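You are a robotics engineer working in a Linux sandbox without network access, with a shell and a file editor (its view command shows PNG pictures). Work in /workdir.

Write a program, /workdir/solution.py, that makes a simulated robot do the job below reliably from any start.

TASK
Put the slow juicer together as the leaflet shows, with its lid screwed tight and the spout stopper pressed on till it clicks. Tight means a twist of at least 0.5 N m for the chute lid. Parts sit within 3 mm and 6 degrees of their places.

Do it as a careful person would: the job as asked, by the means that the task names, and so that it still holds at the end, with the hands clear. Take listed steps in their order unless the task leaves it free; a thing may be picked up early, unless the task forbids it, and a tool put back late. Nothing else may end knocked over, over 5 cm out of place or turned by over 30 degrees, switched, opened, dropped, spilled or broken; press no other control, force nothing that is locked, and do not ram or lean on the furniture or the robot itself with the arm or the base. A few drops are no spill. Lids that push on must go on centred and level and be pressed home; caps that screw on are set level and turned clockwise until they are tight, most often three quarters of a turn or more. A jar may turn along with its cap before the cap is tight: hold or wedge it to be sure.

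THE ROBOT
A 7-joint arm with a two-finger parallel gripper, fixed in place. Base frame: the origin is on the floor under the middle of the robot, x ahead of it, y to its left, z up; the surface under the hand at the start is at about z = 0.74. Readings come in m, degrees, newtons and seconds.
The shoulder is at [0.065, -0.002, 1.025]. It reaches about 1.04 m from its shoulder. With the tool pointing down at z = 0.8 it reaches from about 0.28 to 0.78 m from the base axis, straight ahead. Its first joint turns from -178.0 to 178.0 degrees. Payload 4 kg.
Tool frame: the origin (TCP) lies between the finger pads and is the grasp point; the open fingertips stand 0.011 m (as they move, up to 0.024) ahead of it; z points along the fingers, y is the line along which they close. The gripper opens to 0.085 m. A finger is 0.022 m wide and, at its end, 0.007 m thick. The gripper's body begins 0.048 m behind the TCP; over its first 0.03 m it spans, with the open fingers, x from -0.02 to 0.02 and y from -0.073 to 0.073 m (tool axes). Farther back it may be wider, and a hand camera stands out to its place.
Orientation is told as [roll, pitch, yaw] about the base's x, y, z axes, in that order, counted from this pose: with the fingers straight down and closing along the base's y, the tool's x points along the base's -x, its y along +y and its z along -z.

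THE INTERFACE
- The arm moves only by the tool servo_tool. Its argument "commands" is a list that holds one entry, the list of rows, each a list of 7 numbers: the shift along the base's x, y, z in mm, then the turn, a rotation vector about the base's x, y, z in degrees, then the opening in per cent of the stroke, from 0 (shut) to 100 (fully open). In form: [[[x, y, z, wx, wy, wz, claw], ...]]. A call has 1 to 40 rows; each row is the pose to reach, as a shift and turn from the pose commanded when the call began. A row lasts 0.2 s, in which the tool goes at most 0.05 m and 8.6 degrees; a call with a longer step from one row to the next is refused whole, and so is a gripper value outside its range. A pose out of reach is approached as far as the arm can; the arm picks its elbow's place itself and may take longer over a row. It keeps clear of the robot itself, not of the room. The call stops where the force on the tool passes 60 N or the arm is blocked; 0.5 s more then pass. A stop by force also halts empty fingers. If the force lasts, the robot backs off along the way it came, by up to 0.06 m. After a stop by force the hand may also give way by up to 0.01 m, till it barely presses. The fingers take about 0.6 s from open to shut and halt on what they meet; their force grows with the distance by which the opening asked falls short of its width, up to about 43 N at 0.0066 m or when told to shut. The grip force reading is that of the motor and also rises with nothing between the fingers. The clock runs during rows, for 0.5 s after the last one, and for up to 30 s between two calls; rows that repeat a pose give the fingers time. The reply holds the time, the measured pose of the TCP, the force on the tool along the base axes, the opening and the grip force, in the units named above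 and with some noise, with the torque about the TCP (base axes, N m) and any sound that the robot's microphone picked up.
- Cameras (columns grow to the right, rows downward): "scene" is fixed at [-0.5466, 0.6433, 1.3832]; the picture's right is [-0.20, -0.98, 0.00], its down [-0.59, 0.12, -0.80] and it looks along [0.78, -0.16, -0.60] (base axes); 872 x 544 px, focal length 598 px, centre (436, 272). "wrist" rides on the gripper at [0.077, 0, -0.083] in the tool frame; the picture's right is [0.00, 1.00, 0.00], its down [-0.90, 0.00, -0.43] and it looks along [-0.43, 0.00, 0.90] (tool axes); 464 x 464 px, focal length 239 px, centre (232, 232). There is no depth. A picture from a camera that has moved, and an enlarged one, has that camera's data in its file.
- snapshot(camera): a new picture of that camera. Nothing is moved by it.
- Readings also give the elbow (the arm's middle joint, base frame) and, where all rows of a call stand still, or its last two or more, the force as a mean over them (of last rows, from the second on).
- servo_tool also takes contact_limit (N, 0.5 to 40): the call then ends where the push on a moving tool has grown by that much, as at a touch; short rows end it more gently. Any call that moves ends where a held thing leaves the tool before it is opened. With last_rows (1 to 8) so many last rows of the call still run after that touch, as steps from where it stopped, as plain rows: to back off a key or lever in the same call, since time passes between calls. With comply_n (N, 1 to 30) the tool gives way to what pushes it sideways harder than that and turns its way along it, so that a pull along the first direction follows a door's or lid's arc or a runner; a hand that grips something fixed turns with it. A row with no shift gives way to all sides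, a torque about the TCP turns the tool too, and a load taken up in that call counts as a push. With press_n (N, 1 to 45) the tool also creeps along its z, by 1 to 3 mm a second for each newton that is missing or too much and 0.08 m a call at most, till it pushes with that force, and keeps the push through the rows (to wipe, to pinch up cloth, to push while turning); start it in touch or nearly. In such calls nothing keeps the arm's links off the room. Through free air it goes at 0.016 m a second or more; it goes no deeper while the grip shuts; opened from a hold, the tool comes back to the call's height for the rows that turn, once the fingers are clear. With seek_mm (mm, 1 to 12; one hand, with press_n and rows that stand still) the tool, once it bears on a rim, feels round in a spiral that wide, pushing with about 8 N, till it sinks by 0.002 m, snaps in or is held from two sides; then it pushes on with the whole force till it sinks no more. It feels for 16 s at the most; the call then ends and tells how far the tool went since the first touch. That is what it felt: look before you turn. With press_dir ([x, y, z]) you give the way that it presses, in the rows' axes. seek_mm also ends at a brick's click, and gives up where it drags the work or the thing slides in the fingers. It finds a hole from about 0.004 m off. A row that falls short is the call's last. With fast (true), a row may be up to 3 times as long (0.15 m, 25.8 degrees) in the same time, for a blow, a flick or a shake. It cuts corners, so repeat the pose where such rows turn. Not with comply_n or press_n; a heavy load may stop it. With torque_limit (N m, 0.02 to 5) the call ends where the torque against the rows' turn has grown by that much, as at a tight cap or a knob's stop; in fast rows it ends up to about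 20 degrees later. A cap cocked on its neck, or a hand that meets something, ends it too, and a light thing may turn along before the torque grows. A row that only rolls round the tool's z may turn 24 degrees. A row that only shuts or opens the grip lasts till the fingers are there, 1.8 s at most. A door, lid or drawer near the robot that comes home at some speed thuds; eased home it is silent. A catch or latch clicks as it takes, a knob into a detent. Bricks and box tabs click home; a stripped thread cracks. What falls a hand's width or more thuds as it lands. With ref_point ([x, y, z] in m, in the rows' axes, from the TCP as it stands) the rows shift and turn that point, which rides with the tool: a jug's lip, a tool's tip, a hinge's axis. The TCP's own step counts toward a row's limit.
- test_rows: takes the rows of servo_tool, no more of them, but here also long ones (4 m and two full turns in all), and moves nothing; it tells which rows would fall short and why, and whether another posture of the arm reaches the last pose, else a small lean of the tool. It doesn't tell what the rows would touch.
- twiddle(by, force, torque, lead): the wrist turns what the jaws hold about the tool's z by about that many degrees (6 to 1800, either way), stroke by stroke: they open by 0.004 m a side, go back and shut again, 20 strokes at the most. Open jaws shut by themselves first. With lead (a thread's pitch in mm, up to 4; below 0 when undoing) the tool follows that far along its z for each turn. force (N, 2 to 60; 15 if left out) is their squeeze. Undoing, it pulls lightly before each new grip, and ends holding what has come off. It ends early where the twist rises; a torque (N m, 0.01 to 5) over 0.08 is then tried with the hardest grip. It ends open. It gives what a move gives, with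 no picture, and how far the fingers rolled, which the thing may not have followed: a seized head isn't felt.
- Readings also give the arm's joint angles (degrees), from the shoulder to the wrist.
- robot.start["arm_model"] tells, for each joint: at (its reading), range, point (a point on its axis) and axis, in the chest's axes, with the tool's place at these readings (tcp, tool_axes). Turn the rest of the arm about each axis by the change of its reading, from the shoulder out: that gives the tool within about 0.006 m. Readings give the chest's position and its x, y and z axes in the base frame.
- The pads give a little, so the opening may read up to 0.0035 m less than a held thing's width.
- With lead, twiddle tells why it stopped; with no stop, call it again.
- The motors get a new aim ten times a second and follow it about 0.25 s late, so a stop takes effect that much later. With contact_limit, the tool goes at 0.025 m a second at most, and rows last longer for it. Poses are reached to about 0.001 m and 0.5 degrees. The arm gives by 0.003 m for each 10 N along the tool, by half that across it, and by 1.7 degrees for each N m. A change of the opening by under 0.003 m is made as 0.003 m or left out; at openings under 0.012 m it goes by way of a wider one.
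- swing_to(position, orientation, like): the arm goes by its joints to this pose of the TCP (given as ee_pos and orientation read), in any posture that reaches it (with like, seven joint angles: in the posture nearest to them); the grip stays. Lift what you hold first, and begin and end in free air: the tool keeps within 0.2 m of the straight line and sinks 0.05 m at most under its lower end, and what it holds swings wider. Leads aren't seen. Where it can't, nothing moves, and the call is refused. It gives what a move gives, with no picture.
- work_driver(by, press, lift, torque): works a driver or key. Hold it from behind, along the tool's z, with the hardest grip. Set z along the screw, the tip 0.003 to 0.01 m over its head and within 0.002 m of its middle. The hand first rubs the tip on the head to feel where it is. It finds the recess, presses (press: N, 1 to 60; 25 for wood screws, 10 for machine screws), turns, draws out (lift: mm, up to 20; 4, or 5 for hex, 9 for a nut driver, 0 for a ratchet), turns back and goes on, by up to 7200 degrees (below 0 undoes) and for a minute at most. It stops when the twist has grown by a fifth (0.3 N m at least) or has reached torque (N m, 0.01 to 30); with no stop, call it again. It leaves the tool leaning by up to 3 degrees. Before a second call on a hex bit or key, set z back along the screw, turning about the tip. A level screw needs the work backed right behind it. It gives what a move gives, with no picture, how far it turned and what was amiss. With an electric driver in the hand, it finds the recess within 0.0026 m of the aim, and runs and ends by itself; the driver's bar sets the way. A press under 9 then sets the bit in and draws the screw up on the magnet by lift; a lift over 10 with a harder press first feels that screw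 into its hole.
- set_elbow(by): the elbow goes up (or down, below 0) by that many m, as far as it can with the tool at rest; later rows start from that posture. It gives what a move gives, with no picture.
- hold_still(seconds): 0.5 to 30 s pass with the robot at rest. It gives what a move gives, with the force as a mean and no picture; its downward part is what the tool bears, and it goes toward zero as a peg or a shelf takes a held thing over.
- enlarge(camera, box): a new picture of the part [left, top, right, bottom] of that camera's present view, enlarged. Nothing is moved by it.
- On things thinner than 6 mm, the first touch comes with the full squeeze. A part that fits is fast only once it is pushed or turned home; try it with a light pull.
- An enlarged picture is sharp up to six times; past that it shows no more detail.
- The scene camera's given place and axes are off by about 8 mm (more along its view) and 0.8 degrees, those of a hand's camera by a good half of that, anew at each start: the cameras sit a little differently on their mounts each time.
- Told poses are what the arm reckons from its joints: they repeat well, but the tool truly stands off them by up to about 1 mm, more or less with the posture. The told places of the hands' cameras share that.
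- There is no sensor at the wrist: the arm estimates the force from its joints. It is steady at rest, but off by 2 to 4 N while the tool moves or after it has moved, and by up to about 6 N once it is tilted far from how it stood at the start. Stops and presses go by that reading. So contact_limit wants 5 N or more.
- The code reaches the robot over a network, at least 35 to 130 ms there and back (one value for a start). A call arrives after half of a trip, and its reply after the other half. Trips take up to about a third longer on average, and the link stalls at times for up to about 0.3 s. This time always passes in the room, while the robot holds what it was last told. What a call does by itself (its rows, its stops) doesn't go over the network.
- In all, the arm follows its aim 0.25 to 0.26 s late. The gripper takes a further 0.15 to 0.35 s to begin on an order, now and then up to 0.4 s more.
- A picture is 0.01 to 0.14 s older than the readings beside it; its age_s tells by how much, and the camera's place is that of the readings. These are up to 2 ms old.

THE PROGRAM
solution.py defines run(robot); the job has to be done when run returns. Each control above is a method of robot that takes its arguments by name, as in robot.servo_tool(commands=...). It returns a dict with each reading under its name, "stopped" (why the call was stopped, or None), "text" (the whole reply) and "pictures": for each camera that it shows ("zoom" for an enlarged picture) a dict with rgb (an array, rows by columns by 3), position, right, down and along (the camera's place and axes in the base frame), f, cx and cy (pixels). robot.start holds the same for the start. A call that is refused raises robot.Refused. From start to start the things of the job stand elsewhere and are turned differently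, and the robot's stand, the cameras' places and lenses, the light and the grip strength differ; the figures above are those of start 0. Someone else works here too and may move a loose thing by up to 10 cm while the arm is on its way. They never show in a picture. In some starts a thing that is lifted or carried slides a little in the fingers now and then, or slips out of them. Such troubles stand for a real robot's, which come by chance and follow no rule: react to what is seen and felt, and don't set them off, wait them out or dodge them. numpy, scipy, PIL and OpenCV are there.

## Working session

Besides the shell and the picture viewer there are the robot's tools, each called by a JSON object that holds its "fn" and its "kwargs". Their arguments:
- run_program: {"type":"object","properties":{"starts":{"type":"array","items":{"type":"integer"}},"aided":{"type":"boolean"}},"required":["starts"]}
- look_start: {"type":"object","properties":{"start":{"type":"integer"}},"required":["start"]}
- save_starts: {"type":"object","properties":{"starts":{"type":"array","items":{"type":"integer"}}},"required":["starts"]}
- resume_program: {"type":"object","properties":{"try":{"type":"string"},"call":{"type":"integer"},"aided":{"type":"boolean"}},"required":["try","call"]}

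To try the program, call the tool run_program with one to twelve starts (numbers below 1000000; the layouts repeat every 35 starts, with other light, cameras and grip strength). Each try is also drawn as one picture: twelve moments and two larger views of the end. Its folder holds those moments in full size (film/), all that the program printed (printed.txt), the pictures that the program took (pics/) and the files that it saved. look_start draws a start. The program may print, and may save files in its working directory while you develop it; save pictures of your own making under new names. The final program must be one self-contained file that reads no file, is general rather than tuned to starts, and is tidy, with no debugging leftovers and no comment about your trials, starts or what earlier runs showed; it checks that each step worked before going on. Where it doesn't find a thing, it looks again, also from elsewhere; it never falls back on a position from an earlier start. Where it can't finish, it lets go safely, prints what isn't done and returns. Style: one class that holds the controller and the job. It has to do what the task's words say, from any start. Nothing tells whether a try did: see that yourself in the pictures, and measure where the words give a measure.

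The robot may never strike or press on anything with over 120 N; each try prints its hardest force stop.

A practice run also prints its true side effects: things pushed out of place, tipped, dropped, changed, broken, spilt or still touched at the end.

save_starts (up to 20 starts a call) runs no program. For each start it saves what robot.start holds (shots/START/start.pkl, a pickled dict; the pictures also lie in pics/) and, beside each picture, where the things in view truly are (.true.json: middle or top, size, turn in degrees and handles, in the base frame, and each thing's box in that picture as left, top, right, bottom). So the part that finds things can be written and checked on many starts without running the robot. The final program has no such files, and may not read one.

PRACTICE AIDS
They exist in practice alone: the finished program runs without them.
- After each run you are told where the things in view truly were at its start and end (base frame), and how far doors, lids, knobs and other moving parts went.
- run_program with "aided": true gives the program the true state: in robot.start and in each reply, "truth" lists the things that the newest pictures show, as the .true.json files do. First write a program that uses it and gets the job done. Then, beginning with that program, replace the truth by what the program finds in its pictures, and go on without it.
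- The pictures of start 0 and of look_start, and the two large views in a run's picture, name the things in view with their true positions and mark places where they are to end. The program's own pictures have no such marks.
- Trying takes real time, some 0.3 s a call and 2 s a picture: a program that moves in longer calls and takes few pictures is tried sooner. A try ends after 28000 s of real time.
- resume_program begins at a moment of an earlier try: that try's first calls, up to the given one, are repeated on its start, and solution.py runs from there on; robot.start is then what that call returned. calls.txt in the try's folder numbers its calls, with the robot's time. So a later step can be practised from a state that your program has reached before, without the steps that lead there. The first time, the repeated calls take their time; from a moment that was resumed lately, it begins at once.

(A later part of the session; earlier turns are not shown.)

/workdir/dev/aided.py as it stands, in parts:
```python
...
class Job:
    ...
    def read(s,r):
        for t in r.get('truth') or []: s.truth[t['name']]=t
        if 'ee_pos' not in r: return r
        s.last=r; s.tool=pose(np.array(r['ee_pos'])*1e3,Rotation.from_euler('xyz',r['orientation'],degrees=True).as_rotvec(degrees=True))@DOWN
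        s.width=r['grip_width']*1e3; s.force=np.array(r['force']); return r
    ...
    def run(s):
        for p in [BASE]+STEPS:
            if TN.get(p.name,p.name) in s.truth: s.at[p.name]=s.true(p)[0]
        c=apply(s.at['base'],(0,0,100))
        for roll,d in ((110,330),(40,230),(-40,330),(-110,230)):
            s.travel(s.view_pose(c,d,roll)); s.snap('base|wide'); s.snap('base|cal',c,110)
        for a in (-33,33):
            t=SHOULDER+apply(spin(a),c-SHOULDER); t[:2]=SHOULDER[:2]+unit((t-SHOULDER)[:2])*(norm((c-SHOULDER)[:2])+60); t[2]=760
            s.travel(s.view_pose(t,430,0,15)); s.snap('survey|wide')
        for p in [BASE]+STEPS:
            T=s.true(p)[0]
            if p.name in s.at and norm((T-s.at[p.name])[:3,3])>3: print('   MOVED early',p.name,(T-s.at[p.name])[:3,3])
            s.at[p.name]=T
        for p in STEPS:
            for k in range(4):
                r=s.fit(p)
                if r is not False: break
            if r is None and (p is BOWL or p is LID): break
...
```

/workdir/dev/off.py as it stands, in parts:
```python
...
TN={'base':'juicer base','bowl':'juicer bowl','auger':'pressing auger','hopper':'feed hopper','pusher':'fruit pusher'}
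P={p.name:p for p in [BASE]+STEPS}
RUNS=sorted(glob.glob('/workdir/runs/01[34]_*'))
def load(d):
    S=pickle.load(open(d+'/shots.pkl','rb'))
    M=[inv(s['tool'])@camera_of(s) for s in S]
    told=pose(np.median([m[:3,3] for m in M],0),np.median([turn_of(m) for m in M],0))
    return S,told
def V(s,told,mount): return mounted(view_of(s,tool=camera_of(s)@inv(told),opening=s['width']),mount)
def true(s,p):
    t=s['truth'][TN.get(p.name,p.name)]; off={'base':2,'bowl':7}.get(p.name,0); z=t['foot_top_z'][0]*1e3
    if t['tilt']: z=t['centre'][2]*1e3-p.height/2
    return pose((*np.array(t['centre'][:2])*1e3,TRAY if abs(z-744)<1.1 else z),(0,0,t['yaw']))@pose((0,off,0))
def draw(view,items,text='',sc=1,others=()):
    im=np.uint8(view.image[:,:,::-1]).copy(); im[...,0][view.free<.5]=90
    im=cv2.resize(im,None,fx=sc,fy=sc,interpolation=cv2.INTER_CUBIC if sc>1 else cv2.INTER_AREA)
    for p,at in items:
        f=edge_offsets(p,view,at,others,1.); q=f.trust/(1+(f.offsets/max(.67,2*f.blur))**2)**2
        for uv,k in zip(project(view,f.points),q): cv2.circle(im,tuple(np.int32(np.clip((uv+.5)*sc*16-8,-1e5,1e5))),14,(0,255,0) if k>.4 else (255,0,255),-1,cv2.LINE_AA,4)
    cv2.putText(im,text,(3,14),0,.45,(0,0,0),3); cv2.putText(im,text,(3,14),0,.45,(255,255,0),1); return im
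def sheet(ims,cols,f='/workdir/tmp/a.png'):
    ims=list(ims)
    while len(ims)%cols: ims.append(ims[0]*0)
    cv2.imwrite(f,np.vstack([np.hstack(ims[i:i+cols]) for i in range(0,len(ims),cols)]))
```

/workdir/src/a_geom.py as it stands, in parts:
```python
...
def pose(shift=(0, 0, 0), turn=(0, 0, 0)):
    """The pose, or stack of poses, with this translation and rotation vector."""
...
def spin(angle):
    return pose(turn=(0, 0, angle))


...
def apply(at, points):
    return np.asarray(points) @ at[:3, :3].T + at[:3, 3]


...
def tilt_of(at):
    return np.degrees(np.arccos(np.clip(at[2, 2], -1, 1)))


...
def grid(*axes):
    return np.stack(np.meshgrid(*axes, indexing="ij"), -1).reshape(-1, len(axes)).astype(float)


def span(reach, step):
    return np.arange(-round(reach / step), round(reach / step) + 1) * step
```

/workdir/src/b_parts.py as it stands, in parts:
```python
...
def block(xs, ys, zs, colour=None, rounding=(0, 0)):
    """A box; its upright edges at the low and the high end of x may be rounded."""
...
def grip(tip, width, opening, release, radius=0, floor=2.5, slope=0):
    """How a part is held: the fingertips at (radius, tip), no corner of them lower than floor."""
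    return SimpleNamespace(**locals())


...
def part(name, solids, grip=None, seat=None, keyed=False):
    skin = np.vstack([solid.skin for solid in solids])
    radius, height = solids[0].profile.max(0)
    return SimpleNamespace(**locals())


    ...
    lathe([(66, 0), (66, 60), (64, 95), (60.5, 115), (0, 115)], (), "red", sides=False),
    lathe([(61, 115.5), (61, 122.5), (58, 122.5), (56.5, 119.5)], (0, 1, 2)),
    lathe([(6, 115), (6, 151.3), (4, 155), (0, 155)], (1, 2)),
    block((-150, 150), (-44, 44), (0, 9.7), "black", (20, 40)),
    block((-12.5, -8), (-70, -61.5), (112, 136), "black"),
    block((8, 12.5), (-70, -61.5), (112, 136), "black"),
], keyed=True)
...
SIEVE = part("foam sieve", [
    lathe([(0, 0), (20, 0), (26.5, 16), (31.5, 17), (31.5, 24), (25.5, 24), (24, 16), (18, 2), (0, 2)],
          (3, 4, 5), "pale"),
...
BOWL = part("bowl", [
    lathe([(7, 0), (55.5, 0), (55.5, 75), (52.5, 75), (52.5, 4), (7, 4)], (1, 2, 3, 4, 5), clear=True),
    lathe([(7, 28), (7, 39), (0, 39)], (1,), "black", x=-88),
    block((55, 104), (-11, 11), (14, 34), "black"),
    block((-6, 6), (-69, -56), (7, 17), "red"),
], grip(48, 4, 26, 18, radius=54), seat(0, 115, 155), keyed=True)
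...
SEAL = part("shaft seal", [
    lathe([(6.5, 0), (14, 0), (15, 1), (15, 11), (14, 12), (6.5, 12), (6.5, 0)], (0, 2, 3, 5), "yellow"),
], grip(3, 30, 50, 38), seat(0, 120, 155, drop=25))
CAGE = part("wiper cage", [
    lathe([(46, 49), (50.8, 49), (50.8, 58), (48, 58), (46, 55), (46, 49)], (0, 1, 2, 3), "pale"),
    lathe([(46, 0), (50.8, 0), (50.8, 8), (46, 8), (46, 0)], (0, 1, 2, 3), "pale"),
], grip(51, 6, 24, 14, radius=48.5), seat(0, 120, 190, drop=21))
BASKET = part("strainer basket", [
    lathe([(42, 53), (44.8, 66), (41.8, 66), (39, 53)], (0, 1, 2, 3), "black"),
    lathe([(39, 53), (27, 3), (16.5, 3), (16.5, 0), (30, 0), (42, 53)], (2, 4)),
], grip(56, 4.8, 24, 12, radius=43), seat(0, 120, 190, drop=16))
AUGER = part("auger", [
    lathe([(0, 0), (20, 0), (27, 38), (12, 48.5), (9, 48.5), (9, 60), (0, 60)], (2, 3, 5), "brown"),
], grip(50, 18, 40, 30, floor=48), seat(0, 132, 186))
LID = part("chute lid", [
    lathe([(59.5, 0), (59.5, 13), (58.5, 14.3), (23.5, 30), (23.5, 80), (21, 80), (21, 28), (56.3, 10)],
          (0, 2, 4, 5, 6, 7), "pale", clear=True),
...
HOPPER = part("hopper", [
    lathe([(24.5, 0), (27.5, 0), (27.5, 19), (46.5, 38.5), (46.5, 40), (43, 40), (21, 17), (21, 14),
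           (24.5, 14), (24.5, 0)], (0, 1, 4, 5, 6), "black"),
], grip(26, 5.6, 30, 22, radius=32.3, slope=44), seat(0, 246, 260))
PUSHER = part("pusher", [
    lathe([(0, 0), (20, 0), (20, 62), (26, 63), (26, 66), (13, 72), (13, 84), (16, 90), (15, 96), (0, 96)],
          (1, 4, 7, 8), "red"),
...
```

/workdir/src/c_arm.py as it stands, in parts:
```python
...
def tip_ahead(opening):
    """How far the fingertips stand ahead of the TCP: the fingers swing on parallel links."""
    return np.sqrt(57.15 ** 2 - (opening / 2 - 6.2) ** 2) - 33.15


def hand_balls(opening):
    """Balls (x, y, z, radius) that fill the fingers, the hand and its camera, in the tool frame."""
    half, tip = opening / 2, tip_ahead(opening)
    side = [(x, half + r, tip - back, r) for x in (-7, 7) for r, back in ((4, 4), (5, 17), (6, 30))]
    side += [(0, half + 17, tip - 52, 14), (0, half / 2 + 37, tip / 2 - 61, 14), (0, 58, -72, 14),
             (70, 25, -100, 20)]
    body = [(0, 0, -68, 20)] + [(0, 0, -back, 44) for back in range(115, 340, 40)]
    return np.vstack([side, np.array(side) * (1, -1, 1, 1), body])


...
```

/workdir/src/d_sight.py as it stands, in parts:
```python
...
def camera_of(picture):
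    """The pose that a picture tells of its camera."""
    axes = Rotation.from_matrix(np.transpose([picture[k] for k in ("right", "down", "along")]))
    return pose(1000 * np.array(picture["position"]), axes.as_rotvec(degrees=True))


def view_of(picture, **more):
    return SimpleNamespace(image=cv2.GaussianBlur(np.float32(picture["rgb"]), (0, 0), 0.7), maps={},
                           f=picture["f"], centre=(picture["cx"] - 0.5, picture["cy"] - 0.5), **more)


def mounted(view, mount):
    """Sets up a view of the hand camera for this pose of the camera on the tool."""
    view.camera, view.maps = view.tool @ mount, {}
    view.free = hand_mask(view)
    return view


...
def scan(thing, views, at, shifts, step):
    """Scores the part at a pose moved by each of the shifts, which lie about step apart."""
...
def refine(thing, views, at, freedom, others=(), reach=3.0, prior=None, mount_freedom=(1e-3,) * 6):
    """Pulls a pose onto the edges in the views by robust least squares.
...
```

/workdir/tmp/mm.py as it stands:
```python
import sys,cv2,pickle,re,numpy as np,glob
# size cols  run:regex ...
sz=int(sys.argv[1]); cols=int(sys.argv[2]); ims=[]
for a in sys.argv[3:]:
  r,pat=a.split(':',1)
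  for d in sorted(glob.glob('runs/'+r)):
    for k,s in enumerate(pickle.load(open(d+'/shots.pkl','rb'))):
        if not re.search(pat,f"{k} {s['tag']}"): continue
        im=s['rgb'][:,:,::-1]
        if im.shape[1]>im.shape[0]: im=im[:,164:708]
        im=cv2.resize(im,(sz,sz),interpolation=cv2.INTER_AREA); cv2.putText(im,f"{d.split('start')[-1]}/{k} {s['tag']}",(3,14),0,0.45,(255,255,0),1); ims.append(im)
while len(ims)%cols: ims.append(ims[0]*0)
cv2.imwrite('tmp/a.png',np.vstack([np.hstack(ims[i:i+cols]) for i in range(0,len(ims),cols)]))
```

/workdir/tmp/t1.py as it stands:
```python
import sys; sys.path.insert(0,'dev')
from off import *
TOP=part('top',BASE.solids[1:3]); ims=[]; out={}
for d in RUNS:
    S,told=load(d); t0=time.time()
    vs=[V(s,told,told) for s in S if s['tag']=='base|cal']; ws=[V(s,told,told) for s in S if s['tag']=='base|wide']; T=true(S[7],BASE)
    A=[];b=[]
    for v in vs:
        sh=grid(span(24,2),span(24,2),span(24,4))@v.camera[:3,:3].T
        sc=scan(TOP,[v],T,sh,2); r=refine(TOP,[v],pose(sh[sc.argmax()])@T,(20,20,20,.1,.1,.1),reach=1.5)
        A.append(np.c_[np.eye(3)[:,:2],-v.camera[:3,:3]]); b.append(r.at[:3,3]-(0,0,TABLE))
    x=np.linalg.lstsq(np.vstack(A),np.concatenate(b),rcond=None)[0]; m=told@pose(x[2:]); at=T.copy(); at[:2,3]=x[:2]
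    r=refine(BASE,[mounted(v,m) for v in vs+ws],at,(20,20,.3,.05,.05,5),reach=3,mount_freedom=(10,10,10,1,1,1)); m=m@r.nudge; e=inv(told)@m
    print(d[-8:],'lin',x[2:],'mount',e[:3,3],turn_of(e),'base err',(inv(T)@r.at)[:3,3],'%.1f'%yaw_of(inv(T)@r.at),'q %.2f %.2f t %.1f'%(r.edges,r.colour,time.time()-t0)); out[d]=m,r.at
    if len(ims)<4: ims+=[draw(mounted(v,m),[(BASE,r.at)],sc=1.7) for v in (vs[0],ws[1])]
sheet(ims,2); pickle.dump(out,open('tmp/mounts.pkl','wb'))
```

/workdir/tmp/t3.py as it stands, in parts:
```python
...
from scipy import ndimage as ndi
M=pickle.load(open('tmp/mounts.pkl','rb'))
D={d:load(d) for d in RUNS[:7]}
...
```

View /workdir/start0/pics/000_scene.png

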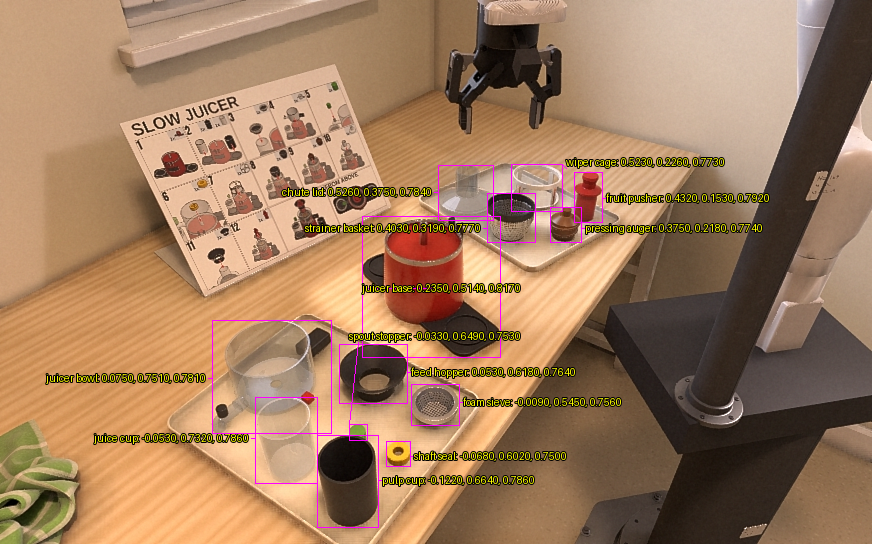

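```bash
cd /workdir && python3 - <<'E'
import re
s=open('dev/off.py').read()
s=s.replace("""    M=[inv""","""    if 'tool' not in S[0]:
        S=[s for s in S if s['camera']=='wrist']
        for s in S:
            T=np.eye(4); T[:3,:3]=s['R']; T[:3,3]=np.array(s['p'])*1e3; s['tool']=T; s['width']*=1e3
            if isinstance(s['truth'],list): s['truth']={t['name']:t for t in s['truth']}
    M=[inv""",1)
open('dev/off.py','w').write(s)
E
time python3 tmp/t3.py
```

```text
base 24
   (66,0)0.68>(65.6,3.0)1.26 (66,60)0.24>(65.0,57.0)0.58 (64,95)0.37>(62.8,97.8)0.69 (60.5,115)1.26>(61.5,115.2)2.28
   *(61,115.5)1.67>(61.2,115.2)1.74 *(61,122.5)2.03>(61.2,122.2)2.03 *(58,122.5)2.24>(58.0,122.5)2.24 (56.5,119.5)1.52>(58.1,122.2)2.22
   (6,115)0.62>(6.0,114.8)0.63 *(6,151.3)1.53>(6.2,151.6)1.58 *(4,155)0.99>(6.2,152.0)1.43
   block [-149.75  149.75  -44.5    44.5     1.5     9.2    21.75   40.  ] 0.58 -> 0.72
   block [-13.    -7.25 -69.75 -60.   103.   132.     0.     0.  ] 0.43 -> 0.74
   block [ 10.    12.75 -70.   -59.5  118.5  132.75   0.     0.  ] 0.44 -> 0.60
juice cup 17
   *(30,0)0.41>(30.0,1.2)0.46 *(31.5,85)0.74>(31.7,84.8)0.74 *(28.5,85)0.49>(28.5,85.0)0.49 *(27,4)0.49>(27.0,4.0)0.49
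pulp cup 17
   *(30,0)0.75>(29.8,0.5)0.97 *(31.5,85)2.06>(31.5,84.8)2.13 *(28.5,85)1.57>(28.7,85.0)1.67 (27,4)0.46>(26.8,4.2)0.47
foam sieve 17
   *(31.5,17)1.21>(31.5,16.0)1.93 *(31.5,24)1.78>(31.3,24.0)1.97 *(25.5,24)2.15>(25.7,23.8)2.21 (24,16)0.43>(24.2,16.8)0.58 (18,2)0.39>(18.0,3.2)0.63
bowl 17
   (7,0)0.43>(7.2,3.0)1.11 *(55.5,0)0.48>(55.5,1.8)0.52 *(55.5,75)1.12>(55.7,74.5)1.14 *(52.5,75)0.62>(54.9,75.8)0.76 *(52.5,4)0.41>(52.3,5.8)0.48 *(7,4)1.09>(7.2,3.5)1.13
   (7,28)1.58>(6.6,27.2)1.81 *(7,39)1.67>(7.0,39.0)1.67
   block [ 55.75 102.5  -12.25  13.    10.75  31.25   0.     0.  ] 0.39 -> 0.56
   block [ -6.     6.   -69.   -55.5   10.    17.75   0.     0.  ] 0.57 -> 0.69
spout stopper 17
   *(10.5,0)1.09>(10.3,-0.5)1.12 *(10.5,18)1.43>(10.5,17.8)1.61
shaft seal 17
   *(6.5,0)0.11>(6.7,0.8)0.52 *(15,1)0.99>(15.0,1.0)0.99 *(15,11)1.34>(15.0,11.0)1.34 (14,12)0.81>(15.0,11.0)1.34 *(6.5,12)0.91>(6.5,11.0)1.68 *(6.5,0)0.11>(6.7,0.8)0.52
wiper cage 17
   *(46,49)0.99>(46.0,48.5)1.16 *(50.8,49)1.17>(50.8,48.0)1.44 *(50.8,58)1.65>(50.8,58.0)1.65 *(48,58)1.40>(48.0,58.0)1.40 (46,55)0.97>(48.0,58.0)1.34 *(46,49)0.99>(46.0,48.5)1.16
   *(46,0)0.59>(48.4,3.0)0.75 *(50.8,0)0.98>(50.8,2.2)1.48 *(50.8,8)1.36>(50.8,7.8)1.37 *(46,8)1.78>(46.2,7.8)1.87 *(46,0)0.59>(48.4,3.0)0.75
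strainer basket 17
   *(42,53)0.16>(44.4,51.5)1.25 *(44.8,66)1.84>(44.8,65.5)1.99 *(41.8,66)1.44>(41.8,65.8)1.46 *(39,53)0.21>(41.4,52.8)0.90
   (39,53)0.21>(41.4,52.8)0.90 (27,3)0.01>(28.2,4.5)0.61 *(16.5,3)1.29>(16.3,3.0)1.35 (16.5,0)0.35>(16.9,1.5)1.39 *(30,0)0.74>(30.8,3.0)0.79 (42,53)0.16>(44.4,51.5)1.25
auger 17
   (20,0)0.55>(22.4,0.2)0.88 *(27,38)1.67>(27.0,38.0)1.67 *(12,48.5)0.68>(12.0,48.2)0.70 (9,48.5)0.37>(9.2,48.0)0.57 *(9,60)1.05>(8.8,60.0)1.15
chute lid 17
   *(59.5,0)0.48>(60.1,2.2)0.57 (59.5,13)1.18>(58.9,13.5)1.39 *(58.5,14.3)1.34>(58.9,13.6)1.39 (23.5,30)0.13>(21.1,28.0)0.71 *(23.5,80)0.90>(23.3,80.0)0.91 *(21,80)0.44>(23.4,80.0)0.92 *(21,28)0.69>(21.0,28.2)0.70 *(56.3,10)0.69>(58.7,13.0)1.06
hopper 15
   *(24.5,0)0.33>(24.7,1.2)1.29 *(27.5,0)0.79>(28.1,0.5)0.93 (27.5,19)0.03>(28.3,17.2)1.07 (46.5,38.5)0.73>(46.5,39.5)1.53 *(46.5,40)1.91>(46.5,39.8)1.93 *(43,40)1.10>(43.0,40.0)1.10 *(21,17)0.98>(21.2,17.0)1.00 (21,14)0.27>(21.2,17.0)0.92 *(24.5,0)0.33>(24.7,1.2)1.29
pusher 17
   *(20,0)0.36>(19.8,3.0)0.88 (26,63)1.84>(26.0,65.2)2.11 *(26,66)2.39>(26.0,65.5)2.44 (13,72)0.44>(13.0,71.0)0.82 (13,84)0.19>(13.2,82.0)0.71 *(16,90)0.82>(16.2,90.2)0.83 *(15,96)1.61>(15.0,96.0)1.61
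real	0m22.127s
user	0m21.566s
sys	0m0.896s
```

```bash
cd /workdir && python3 - <<'E'
s=open('src/b_parts.py').read()
def rep(a,b):
    global s
    assert a in s,a
    s=s.replace(a,b)
rep("[(61, 115.5), (61, 122.5), (58, 122.5), (56.5, 119.5)]","[(61.2, 115.2), (61.2, 122.3), (58, 122.5), (56.5, 119.5)]")
rep("[(6, 115), (6, 151.3), (4, 155), (0, 155)]","[(6.1, 115), (6.1, 151.5), (4, 155), (0, 155)]")
rep("block((-150, 150), (-44, 44), (0, 9.7), \"black\", (20, 40))","block((-149.8, 149.8), (-44.4, 44.4), (1, 9.4), \"black\", (22, 40))")
rep("block((-12.5, -8), (-70, -61.5), (112, 136), \"black\")","block((-13, -8), (-70, -60), (108, 133), \"black\")")
rep("block((8, 12.5), (-70, -61.5), (112, 136), \"black\")","block((8, 13), (-70, -60), (108, 133), \"black\")")
rep("(26.5, 16), (31.5, 17), (31.5, 24), (25.5, 24)","(26.5, 15.5), (31.5, 16), (31.4, 24), (25.6, 24)")
rep("[(7, 0), (55.5, 0), (55.5, 75), (52.5, 75), (52.5, 4), (7, 4)]","[(7, 0), (55.5, 1), (55.6, 74.8), (52.5, 75), (52.5, 4.5), (7.2, 3.6)]")
rep("block((55, 104), (-11, 11), (14, 34), \"black\")","block((55, 103), (-12, 12), (12, 33), \"black\")")
rep("block((-6, 6), (-69, -56), (7, 17), \"red\")","block((-6, 6), (-69, -56), (9.5, 17.7), \"red\")")
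rep("(14, 12), (6.5, 12), (6.5, 0)]","(14, 12), (6.5, 11.2), (6.5, 0)]")
rep("[(46, 49), (50.8, 49), (50.8, 58), (48, 58), (46, 55), (46, 49)]","[(46, 48.3), (50.8, 48.3), (50.8, 58), (48, 58), (46, 55), (46, 48.3)]")
rep("[(46, 0), (50.8, 0), (50.8, 8), (46, 8), (46, 0)]","[(46, 0), (50.8, 2), (50.8, 8), (46, 8), (46, 0)]")
rep("[(42, 53), (44.8, 66), (41.8, 66), (39, 53)]","[(44.5, 52), (44.8, 65.7), (41.8, 66), (41.4, 52.5)]")
rep("[(39, 53), (27, 3), (16.5, 3), (16.5, 0), (30, 0), (42, 53)]","[(41.4, 52.5), (28, 4), (16.4, 3), (16.4, 0), (30, 0), (43.5, 52)]")
rep("[(0, 0), (20, 0), (27, 38)","[(0, 0), (22, 0), (27, 38)")
rep("[(59.5, 0), (59.5, 13), (58.5, 14.3), (23.5, 30), (23.5, 80), (21, 80), (21, 28), (56.3, 10)]","[(59.5, 0), (59.5, 13), (58.9, 13.6), (23.5, 30), (23.4, 80), (21, 80), (21, 28.2), (56.3, 10)]")
rep("""[(24.5, 0), (27.5, 0), (27.5, 19), (46.5, 38.5), (46.5, 40), (43, 40), (21, 17), (21, 14),
           (24.5, 14), (24.5, 0)]""","""[(24.7, 0.8), (28, 0), (28.2, 17.5), (46.5, 38.5), (46.5, 40), (43, 40), (21.1, 17), (21.1, 14),
           (24.7, 14), (24.7, 0.8)]""")
rep("(26, 63), (26, 66), (13, 72), (13, 84), (16, 90)","(26, 63), (26, 65.6), (13, 71), (13, 83), (16.1, 90)")
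open('src/b_parts.py','w').write(s)
s=open('src/c_arm.py').read()
rep("((4, 4), (5, 17), (6, 30))","((4, 4), (7, 17), (7, 30))")
open('src/c_arm.py','w').write(s)
E
python3 tmp/t1.py; python3 tmp/mm.py 464 4 '014_start[0123]:survey'
```

```text
_start17 lin [-1.08 -1.33 -2.72] mount [ 0.42 -0.75 -2.74] [ 0.1  -0.31  0.  ] base err [0.7  0.39 0.07] -0.1 q 0.63 0.78 t 0.7
4_start0 lin [-1.27 -2.12 -4.31] mount [-1.24 -3.52 -4.38] [-0.31 -0.01  0.04] base err [ 0.19  0.23 -0.  ] 0.2 q 0.66 0.79 t 0.7
4_start1 lin [9.03 1.66 2.91] mount [9.18 0.5  2.72] [-0.28 -0.07  0.19] base err [-0.17 -0.5   0.07] 0.1 q 0.67 0.81 t 0.6
_start11 lin [1.88 5.13 3.36] mount [1.49 5.01 3.43] [-0.04  0.06  0.09] base err [ 0.11 -0.09 -0.  ] -0.1 q 0.67 0.80 t 0.6
_start16 lin [ 2.4  -0.3   2.44] mount [1.85 0.25 2.65] [0.11 0.03 0.43] base err [ 0.77  0.28 -0.  ] -0.8 q 0.66 0.79 t 0.6
4_start2 lin [ -0.02   1.47 -11.83] mount [  0.09   0.56 -12.2 ] [-0.21 -0.07  0.23] base err [-0.02 -0.33  0.  ] -0.2 q 0.63 0.74 t 0.7
4_start3 lin [ 0.57 -2.76  2.39] mount [ 1.95 -4.34  2.4 ] [-0.35 -0.29 -0.05] base err [-0.17 -0.39  0.01] 0.1 q 0.64 0.79 t 0.7
4_start6 lin [-1.72 -5.38  2.01] mount [-2.19 -4.    2.19] [ 0.29  0.24 -0.76] base err [-0.01  0.22 -0.  ] 0.1 q 0.68 0.74 t 0.7
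4_start9 lin [-2.01  0.85  9.58] mount [-0.1   0.2   9.51] [-0.15 -0.48  0.21] base err [-0.26 -0.57  0.01] -0.3 q 0.69 0.72 t 0.7
```

View /workdir/tmp/a.png

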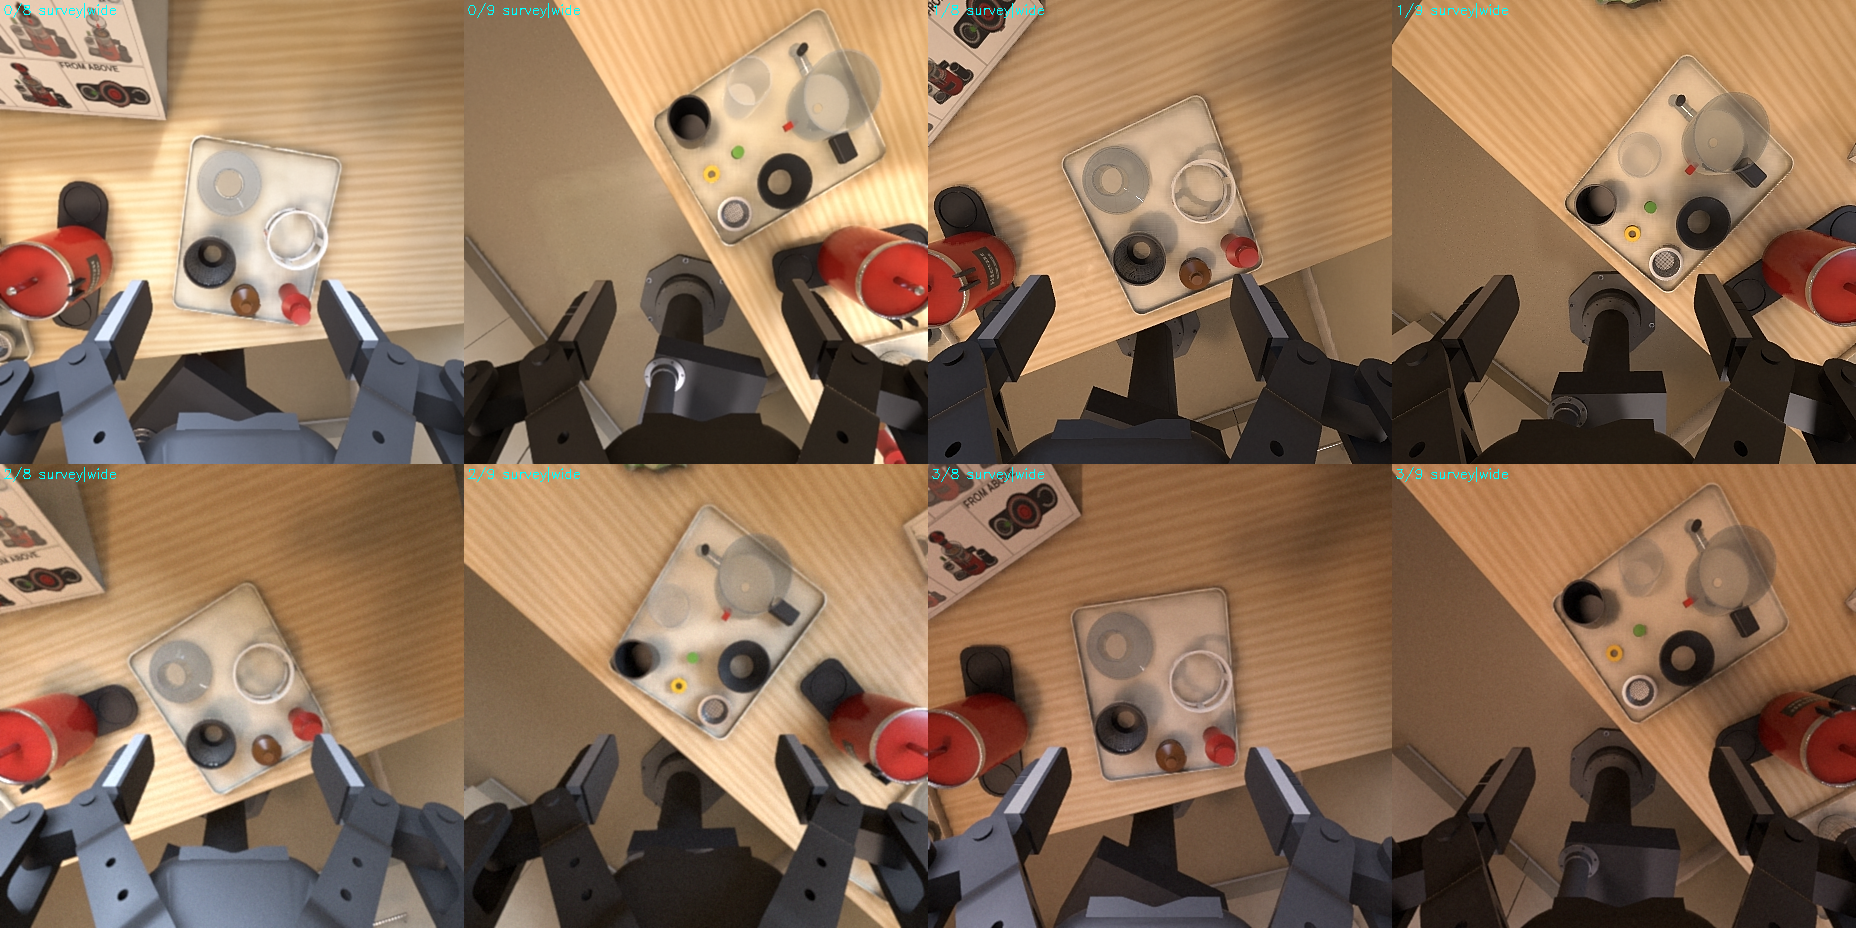

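```bash
cd /workdir && cat > tmp/t4.py <<'E'
import sys; sys.path.insert(0,'dev')
from off import *
M=pickle.load(open('tmp/mounts.pkl','rb'))
def peaks(sc,sh,n,apart):
    sc=sc.copy(); o=[]
    for i in range(n):
        k=sc.argmax(); o.append((sc[k],sh[k])); sc[norm(sh-sh[k],axis=1)<apart]=-9
    return o
for d in RUNS:
    S,told=load(d); m,B=M[d]; t0=time.time()
    vs=[V(s,told,m) for s in S if s['tag']=='survey|wide']
    sh=grid(span(900,5),span(900,5),[0]); r=norm(sh[:,:2]-SHOULDER[:2],axis=1); sh=sh[(r>250)&(r<950)&(norm(sh[:,:2]-B[:2,3],axis=1)<600)]
    o=[]
    for p in STEPS:
        T=true(S[9],p); q=p if not p.keyed else part('b',p.solids[:1])
        pk=peaks(scan(q,vs,pose((0,0,TRAY)),sh,5),sh,4,15)
        res=[]
        for s_,x in pk:
            at=pose(x+(0,0,TRAY))
            if p.keyed:
                at=max((at@spin(a) for a in range(0,360,5)),key=lambda a:scan(p,vs,a,np.zeros((1,3)),6)[0])
            res.append((refine(p,vs,at,(6,6,.3,.05,.05,5),reach=4),s_))
        good=[(r,s_) for r,s_ in res if norm((r.at-T)[:3,3])<6]; bad=[(r,s_) for r,s_ in res if norm((r.at-T)[:3,3])>=6]
        f=lambda L:'%2.0f,%2.0f'%(100*max(s for r,s in L),100*max(r.quality for r,s in L)) if L else '--,--'
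        o.append(f'{p.name[-5:]} {f(good)}/{f(bad)}')
    print(d[-3:],*o,'%.1f'%(time.time()-t0),len(sh))
E
python3 tmp/t4.py
```

```text
t17 e cup 16,33/24,35 p cup 40,48/24,32 sieve 45,64/20,26 bowl 31,48/24,25 opper 40,62/ 2,25  seal 44,60/ 6,24  cage 37,41/12,27 asket 45,47/24,28 auger 18,50/ 5,31 e lid 31,38/22,33 opper 22,44/35,35 usher 29,48/ 9,27 2.9 31021
rt0 e cup 29,47/38,39 p cup 37,41/25,30 sieve 53,63/32,38 bowl 40,47/23,23 opper 27,67/ 3,28  seal 38,64/ 4,26  cage 31,52/13,25 asket 43,45/37,29 auger 22,46/ 4,19 e lid 42,47/29,35 opper 28,42/34,32 usher 29,43/ 9,25 2.9 33195
rt1 e cup 32,53/28,37 p cup 36,53/24,32 sieve 43,63/34,33 bowl 28,53/24, 9 opper 40,76/ 2,19  seal 60,54/ 1, 5  cage 37,53/16,23 asket 47,50/32,30 auger 31,44/ 9,19 e lid 52,42/27,42 opper 42,49/33,32 usher 32,54/ 8,27 2.7 31226
t11 e cup 17,49/30,37 p cup 39,51/24,34 sieve 43,67/22,37 bowl 29,51/26, 9 opper 40,60/ 2, 8  seal 59,64/ 4,33  cage 38,55/16,33 asket 47,49/26,29 auger 24,42/ 4,17 e lid 39,43/23,37 opper 22,48/34,33 usher 33,52/ 9,35 2.8 32431
t16 e cup 22,41/31,39 p cup 33,52/21,27 sieve 57,70/26,40 bowl 34,51/27,15 opper 62,59/ 4,13  seal 59,62/ 2,35  cage 38,53/16,19 asket 47,51/50,33 auger 22,47/ 8,24 e lid 58,44/32,35 opper 47,46/39,34 usher --,--/11,20 2.9 32843
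rt2 e cup 17,33/27,30 p cup 37,47/20,32 sieve 43,52/23,33 bowl 30,47/26, 5 opper 51,66/ 6, 9  seal 47,53/ 5,31  cage 40,41/17,23 asket 43,47/44,27 auger 24,50/ 5,26 e lid 38,38/25,40 opper 44,44/36,34 usher 25,44/ 8,23 2.9 31583
rt3 e cup 28,40/31,42 p cup 30,42/21,34 sieve 51,64/24,40 bowl 31,48/26, 2 opper 35,52/ 2,42  seal 30,46/ 3,21  cage 42,51/13,23 asket 45,46/39,34 auger 22,43/10,22 e lid 44,40/26,40 opper 30,45/33,36 usher 35,48/ 9,32 2.8 32181
rt6 e cup 24,46/24,33 p cup 42,54/28,31 sieve 59,70/27,33 bowl 26,50/26,24 opper 45,67/ 3,10  seal 55,65/ 1,20  cage 21,51/19,28 asket 66,42/46,34 auger 35,52/ 7,21 e lid 44,47/16,36 opper 51,48/36,38 usher 29,57/ 9,29 2.9 34595
rt9 e cup 26,40/28,42 p cup 33,45/18,33 sieve 37,59/26,33 bowl 32,48/26,24 opper 44,73/ 4,45  seal 37,54/ 6,58  cage 38,48/16,26 asket 38,53/39,31 auger 27,42/ 5,14 e lid 32,41/23,34 opper 24,45/35,38 usher 34,54/ 7,32 3.2 31362
```

```bash
cd /workdir && cat >> src/d_sight.py <<'E'

def best_guesses(thing, views, poses, shifts, step, count):
    """The few distinct poses, out of the given ones moved by the shifts, that score highest."""
    ranked = []
    for at in poses:
        scores = scan(thing, views, at, shifts, step)
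        for _ in range(count):
            best = scores.argmax()
            ranked.append((scores[best], pose(shifts[best]) @ at))
            scores[norm(shifts - shifts[best], axis=1) < 2.5 * step] = -np.inf
    return [at for _, at in sorted(ranked, key=lambda entry: -entry[0])[:count]]

E
cat > tmp/t5.py <<'E'
import sys; sys.path.insert(0,'dev')
from off import *
M=pickle.load(open('tmp/mounts.pkl','rb')); ims=[]; rows={}
for d in RUNS:
    S,told=load(d); m,B=M[d]; t0=time.time()
    for s in S:
        if not s['tag'].endswith('|held'): continue
        p=P[s['tag'][:-5]]
        if s['width']<p.grip.width-3: continue
        tool=camera_of(s)@inv(told); v=mounted(view_of(s,tool=np.eye(4),opening=s['width']),m); H=s['held']
        piv=pose((0,0,tip_ahead(s['width'])-8))
        G=best_guesses(p,[v],[piv@pose(turn=(0,a,0))@inv(piv)@H for a in span(12,3)],grid(span(12,1.5),span(1.5,1.5),span(12,1.5)),1.5,3)
        R=[refine(p,[v],g,(4,.7,4,1,4,1.5),reach=2,prior=H) for g in G+[H]]; r=max(R,key=lambda r:r.edges)
        t=s['truth'][TN.get(p.name,p.name)]; W=tool@r.at; c=apply(W,(0,-7 if p is BOWL else 0,p.height/2)); c0=apply(tool@H,(0,-7 if p is BOWL else 0,p.height/2)); tc=np.array(t['centre'])*1e3
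        e=(c-tc)@tool[:3,:3]
        rows.setdefault(p.name,[]).append('%.1f>(%.1f %.1f %.1f) t%.0f/%.0f q%2.0f'%(norm(c0-tc),*e,t['tilt'],tilt_of(W),r.edges*100))
        if d==RUNS[int(sys.argv[1])]: ims.append(draw(v,[(p,r.at)],rows[p.name][-1]))
for k,v in rows.items(): print(k,*v,sep=' | ')
sheet(ims[:12],4)
E
python3 tmp/t5.py 1
```

```text
juice cup | 1.7>(0.6 -0.9 -0.5) t0/0 q70 | 0.9>(-0.3 0.2 -0.5) t0/0 q72 | 0.8>(-0.3 0.2 0.0) t0/1 q66 | 1.0>(-0.1 -0.0 0.2) t1/1 q74 | 0.2>(0.4 -0.3 0.0) t0/0 q65 | 1.2>(0.1 0.5 -0.3) t0/0 q66 | 1.1>(0.3 0.4 -0.1) t0/1 q62 | 0.9>(-0.1 0.5 -0.0) t0/0 q68 | 1.1>(-0.4 -0.2 0.1) t0/1 q70
pulp cup | 0.7>(1.2 -0.2 -0.3) t0/0 q80 | 1.1>(0.1 -0.6 -0.2) t0/0 q79 | 1.0>(-0.7 0.5 0.3) t0/0 q76 | 0.7>(0.6 -0.0 0.1) t0/0 q73 | 2.1>(0.0 -0.9 -0.3) t1/1 q75 | 0.8>(-0.7 0.3 -0.4) t0/0 q74 | 1.3>(0.5 0.9 -0.1) t1/0 q75 | 1.4>(0.1 -0.4 -0.4) t0/1 q72 | 0.5>(-0.6 -0.2 -0.5) t1/0 q79
foam sieve | 1.0>(0.9 0.1 0.2) t1/0 q76 | 0.7>(-0.8 -0.3 0.3) t0/0 q78 | 1.0>(-0.3 0.0 0.6) t0/0 q84 | 0.5>(0.2 -0.2 0.2) t0/0 q79 | 0.9>(0.1 -0.8 -0.6) t0/0 q80 | 0.7>(-0.2 0.4 -0.7) t0/0 q76 | 0.9>(-0.1 0.8 0.4) t0/0 q79 | 0.9>(-0.6 -0.6 0.0) t0/0 q79
bowl | 7.1>(0.6 0.0 0.4) t1/1 q51 | 1.1>(-0.2 0.8 -1.3) t1/1 q59 | 2.3>(-0.4 1.0 -0.3) t1/0 q54 | 4.2>(0.9 0.9 -0.6) t4/1 q47 | 6.5>(-0.2 -0.8 -0.9) t4/4 q57 | 1.3>(-1.6 -0.8 -0.8) t1/0 q62 | 1.7>(0.2 1.8 -1.2) t1/1 q56 | 1.4>(-0.0 0.8 -0.5) t1/1 q60 | 1.5>(-1.3 -0.1 -0.8) t0/1 q64 | 1.9>(-2.2 0.4 -0.7) t1/0 q61
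spout stopper | 1.6>(0.6 0.2 1.0) t1/1 q78 | 1.3>(-1.0 0.2 1.3) t0/0 q78 | 0.9>(-0.4 0.1 0.5) t0/0 q78 | 0.8>(-0.1 0.1 0.5) t0/0 q81 | 1.0>(-0.4 -0.6 0.7) t0/1 q81 | 1.4>(-1.3 -0.1 0.5) t0/0 q77 | 1.0>(-0.1 0.7 0.3) t0/1 q77 | 0.5>(-1.0 0.3 0.2) t0/0 q80 | 0.8>(-0.5 -0.3 -0.0) t0/0 q79
shaft seal | 0.7>(-0.4 0.6 0.0) t0/1 q73 | 1.0>(-0.1 0.2 0.9) t0/1 q73 | 1.8>(0.2 0.4 0.1) t0/1 q79 | 0.5>(-0.3 -0.1 -0.3) t0/1 q78 | 1.6>(-0.4 -0.0 -0.2) t0/1 q78 | 1.0>(-0.1 -0.1 -0.1) t0/1 q77 | 0.8>(0.2 0.5 0.1) t0/1 q79 | 1.3>(0.0 -0.1 0.7) t0/1 q79 | 1.1>(0.0 -0.5 0.2) t0/1 q79
wiper cage | 0.8>(0.8 -0.1 0.1) t0/0 q67 | 0.2>(-0.1 0.2 -0.7) t1/1 q75 | 1.6>(0.2 0.9 0.2) t0/0 q74 | 2.1>(0.3 0.3 0.5) t0/0 q74 | 1.7>(-0.3 -0.0 0.5) t2/2 q74 | 1.2>(-0.6 0.3 -0.3) t0/0 q69 | 1.2>(-0.2 0.2 0.4) t0/0 q76 | 1.5>(-0.0 0.2 -0.3) t2/2 q72 | 0.3>(0.0 0.5 -0.6) t0/0 q76
strainer basket | 1.5>(0.2 0.3 -0.1) t0/0 q69 | 1.5>(-0.1 0.2 -1.0) t1/1 q70 | 0.9>(0.8 0.2 -0.3) t0/1 q73 | 0.5>(0.3 -0.1 -0.1) t1/0 q73 | 0.8>(0.4 -0.6 -0.5) t0/1 q71 | 1.6>(0.7 0.4 -0.3) t0/0 q66 | 5.7>(0.3 -0.4 0.4) t0/0 q66 | 0.7>(0.1 -0.1 -0.8) t0/0 q72 | 0.7>(0.8 -0.3 -0.3) t0/0 q74
auger | 0.6>(1.2 -0.2 -0.1) t1/2 q60 | 0.7>(0.8 -0.3 0.1) t0/2 q64 | 0.2>(0.7 0.4 0.2) t0/2 q63 | 1.3>(-0.3 -0.7 -0.2) t0/0 q63 | 0.5>(0.8 -0.5 0.4) t0/2 q63 | 0.9>(0.0 0.5 -0.8) t1/0 q57 | 6.2>(1.9 0.6 -0.2) t1/3 q60 | 0.9>(0.6 0.5 0.4) t0/2 q64 | 0.8>(0.2 -0.2 0.1) t0/2 q64
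chute lid | 1.5>(-0.2 0.4 0.7) t0/0 q50 | 1.2>(-0.1 0.7 -0.1) t0/0 q54 | 0.5>(0.2 0.4 -0.2) t0/0 q56 | 0.6>(0.5 0.0 -0.1) t1/1 q57 | 1.1>(-0.1 -0.0 0.6) t0/0 q57 | 0.8>(0.0 -0.1 -0.2) t0/0 q51 | 1.5>(0.7 0.3 0.7) t0/0 q50 | 1.0>(0.1 0.1 0.4) t0/0 q55 | 0.9>(-0.2 -0.3 0.3) t1/1 q57
pusher | 0.6>(0.7 0.4 -0.6) t0/0 q71 | 0.3>(-0.3 0.4 -0.9) t1/1 q66 | 0.7>(0.2 0.4 -0.9) t1/1 q70 | 0.9>(-0.2 0.0 -0.4) t1/1 q67 | 3.1>(0.4 -2.1 0.2) t4/1 q43 | 0.4>(0.3 0.6 -1.7) t0/1 q64 | 0.2>(0.5 -0.2 -1.0) t1/1 q65 | 1.1>(-0.7 -0.1 -0.5) t0/1 q72 | 1.1>(0.3 -0.5 -0.3) t0/1 q69
hopper | 1.5>(0.2 -0.6 0.2) t1/1 q68 | 1.5>(0.6 0.6 0.3) t1/1 q74 | 1.8>(0.2 0.1 0.2) t2/2 q71 | 4.2>(0.1 0.2 -1.8) t3/3 q60 | 1.8>(0.2 1.1 0.2) t3/3 q64 | 3.9>(-0.0 0.8 -0.4) t2/2 q64 | 1.1>(-0.3 -0.9 0.2) t1/1 q67
```

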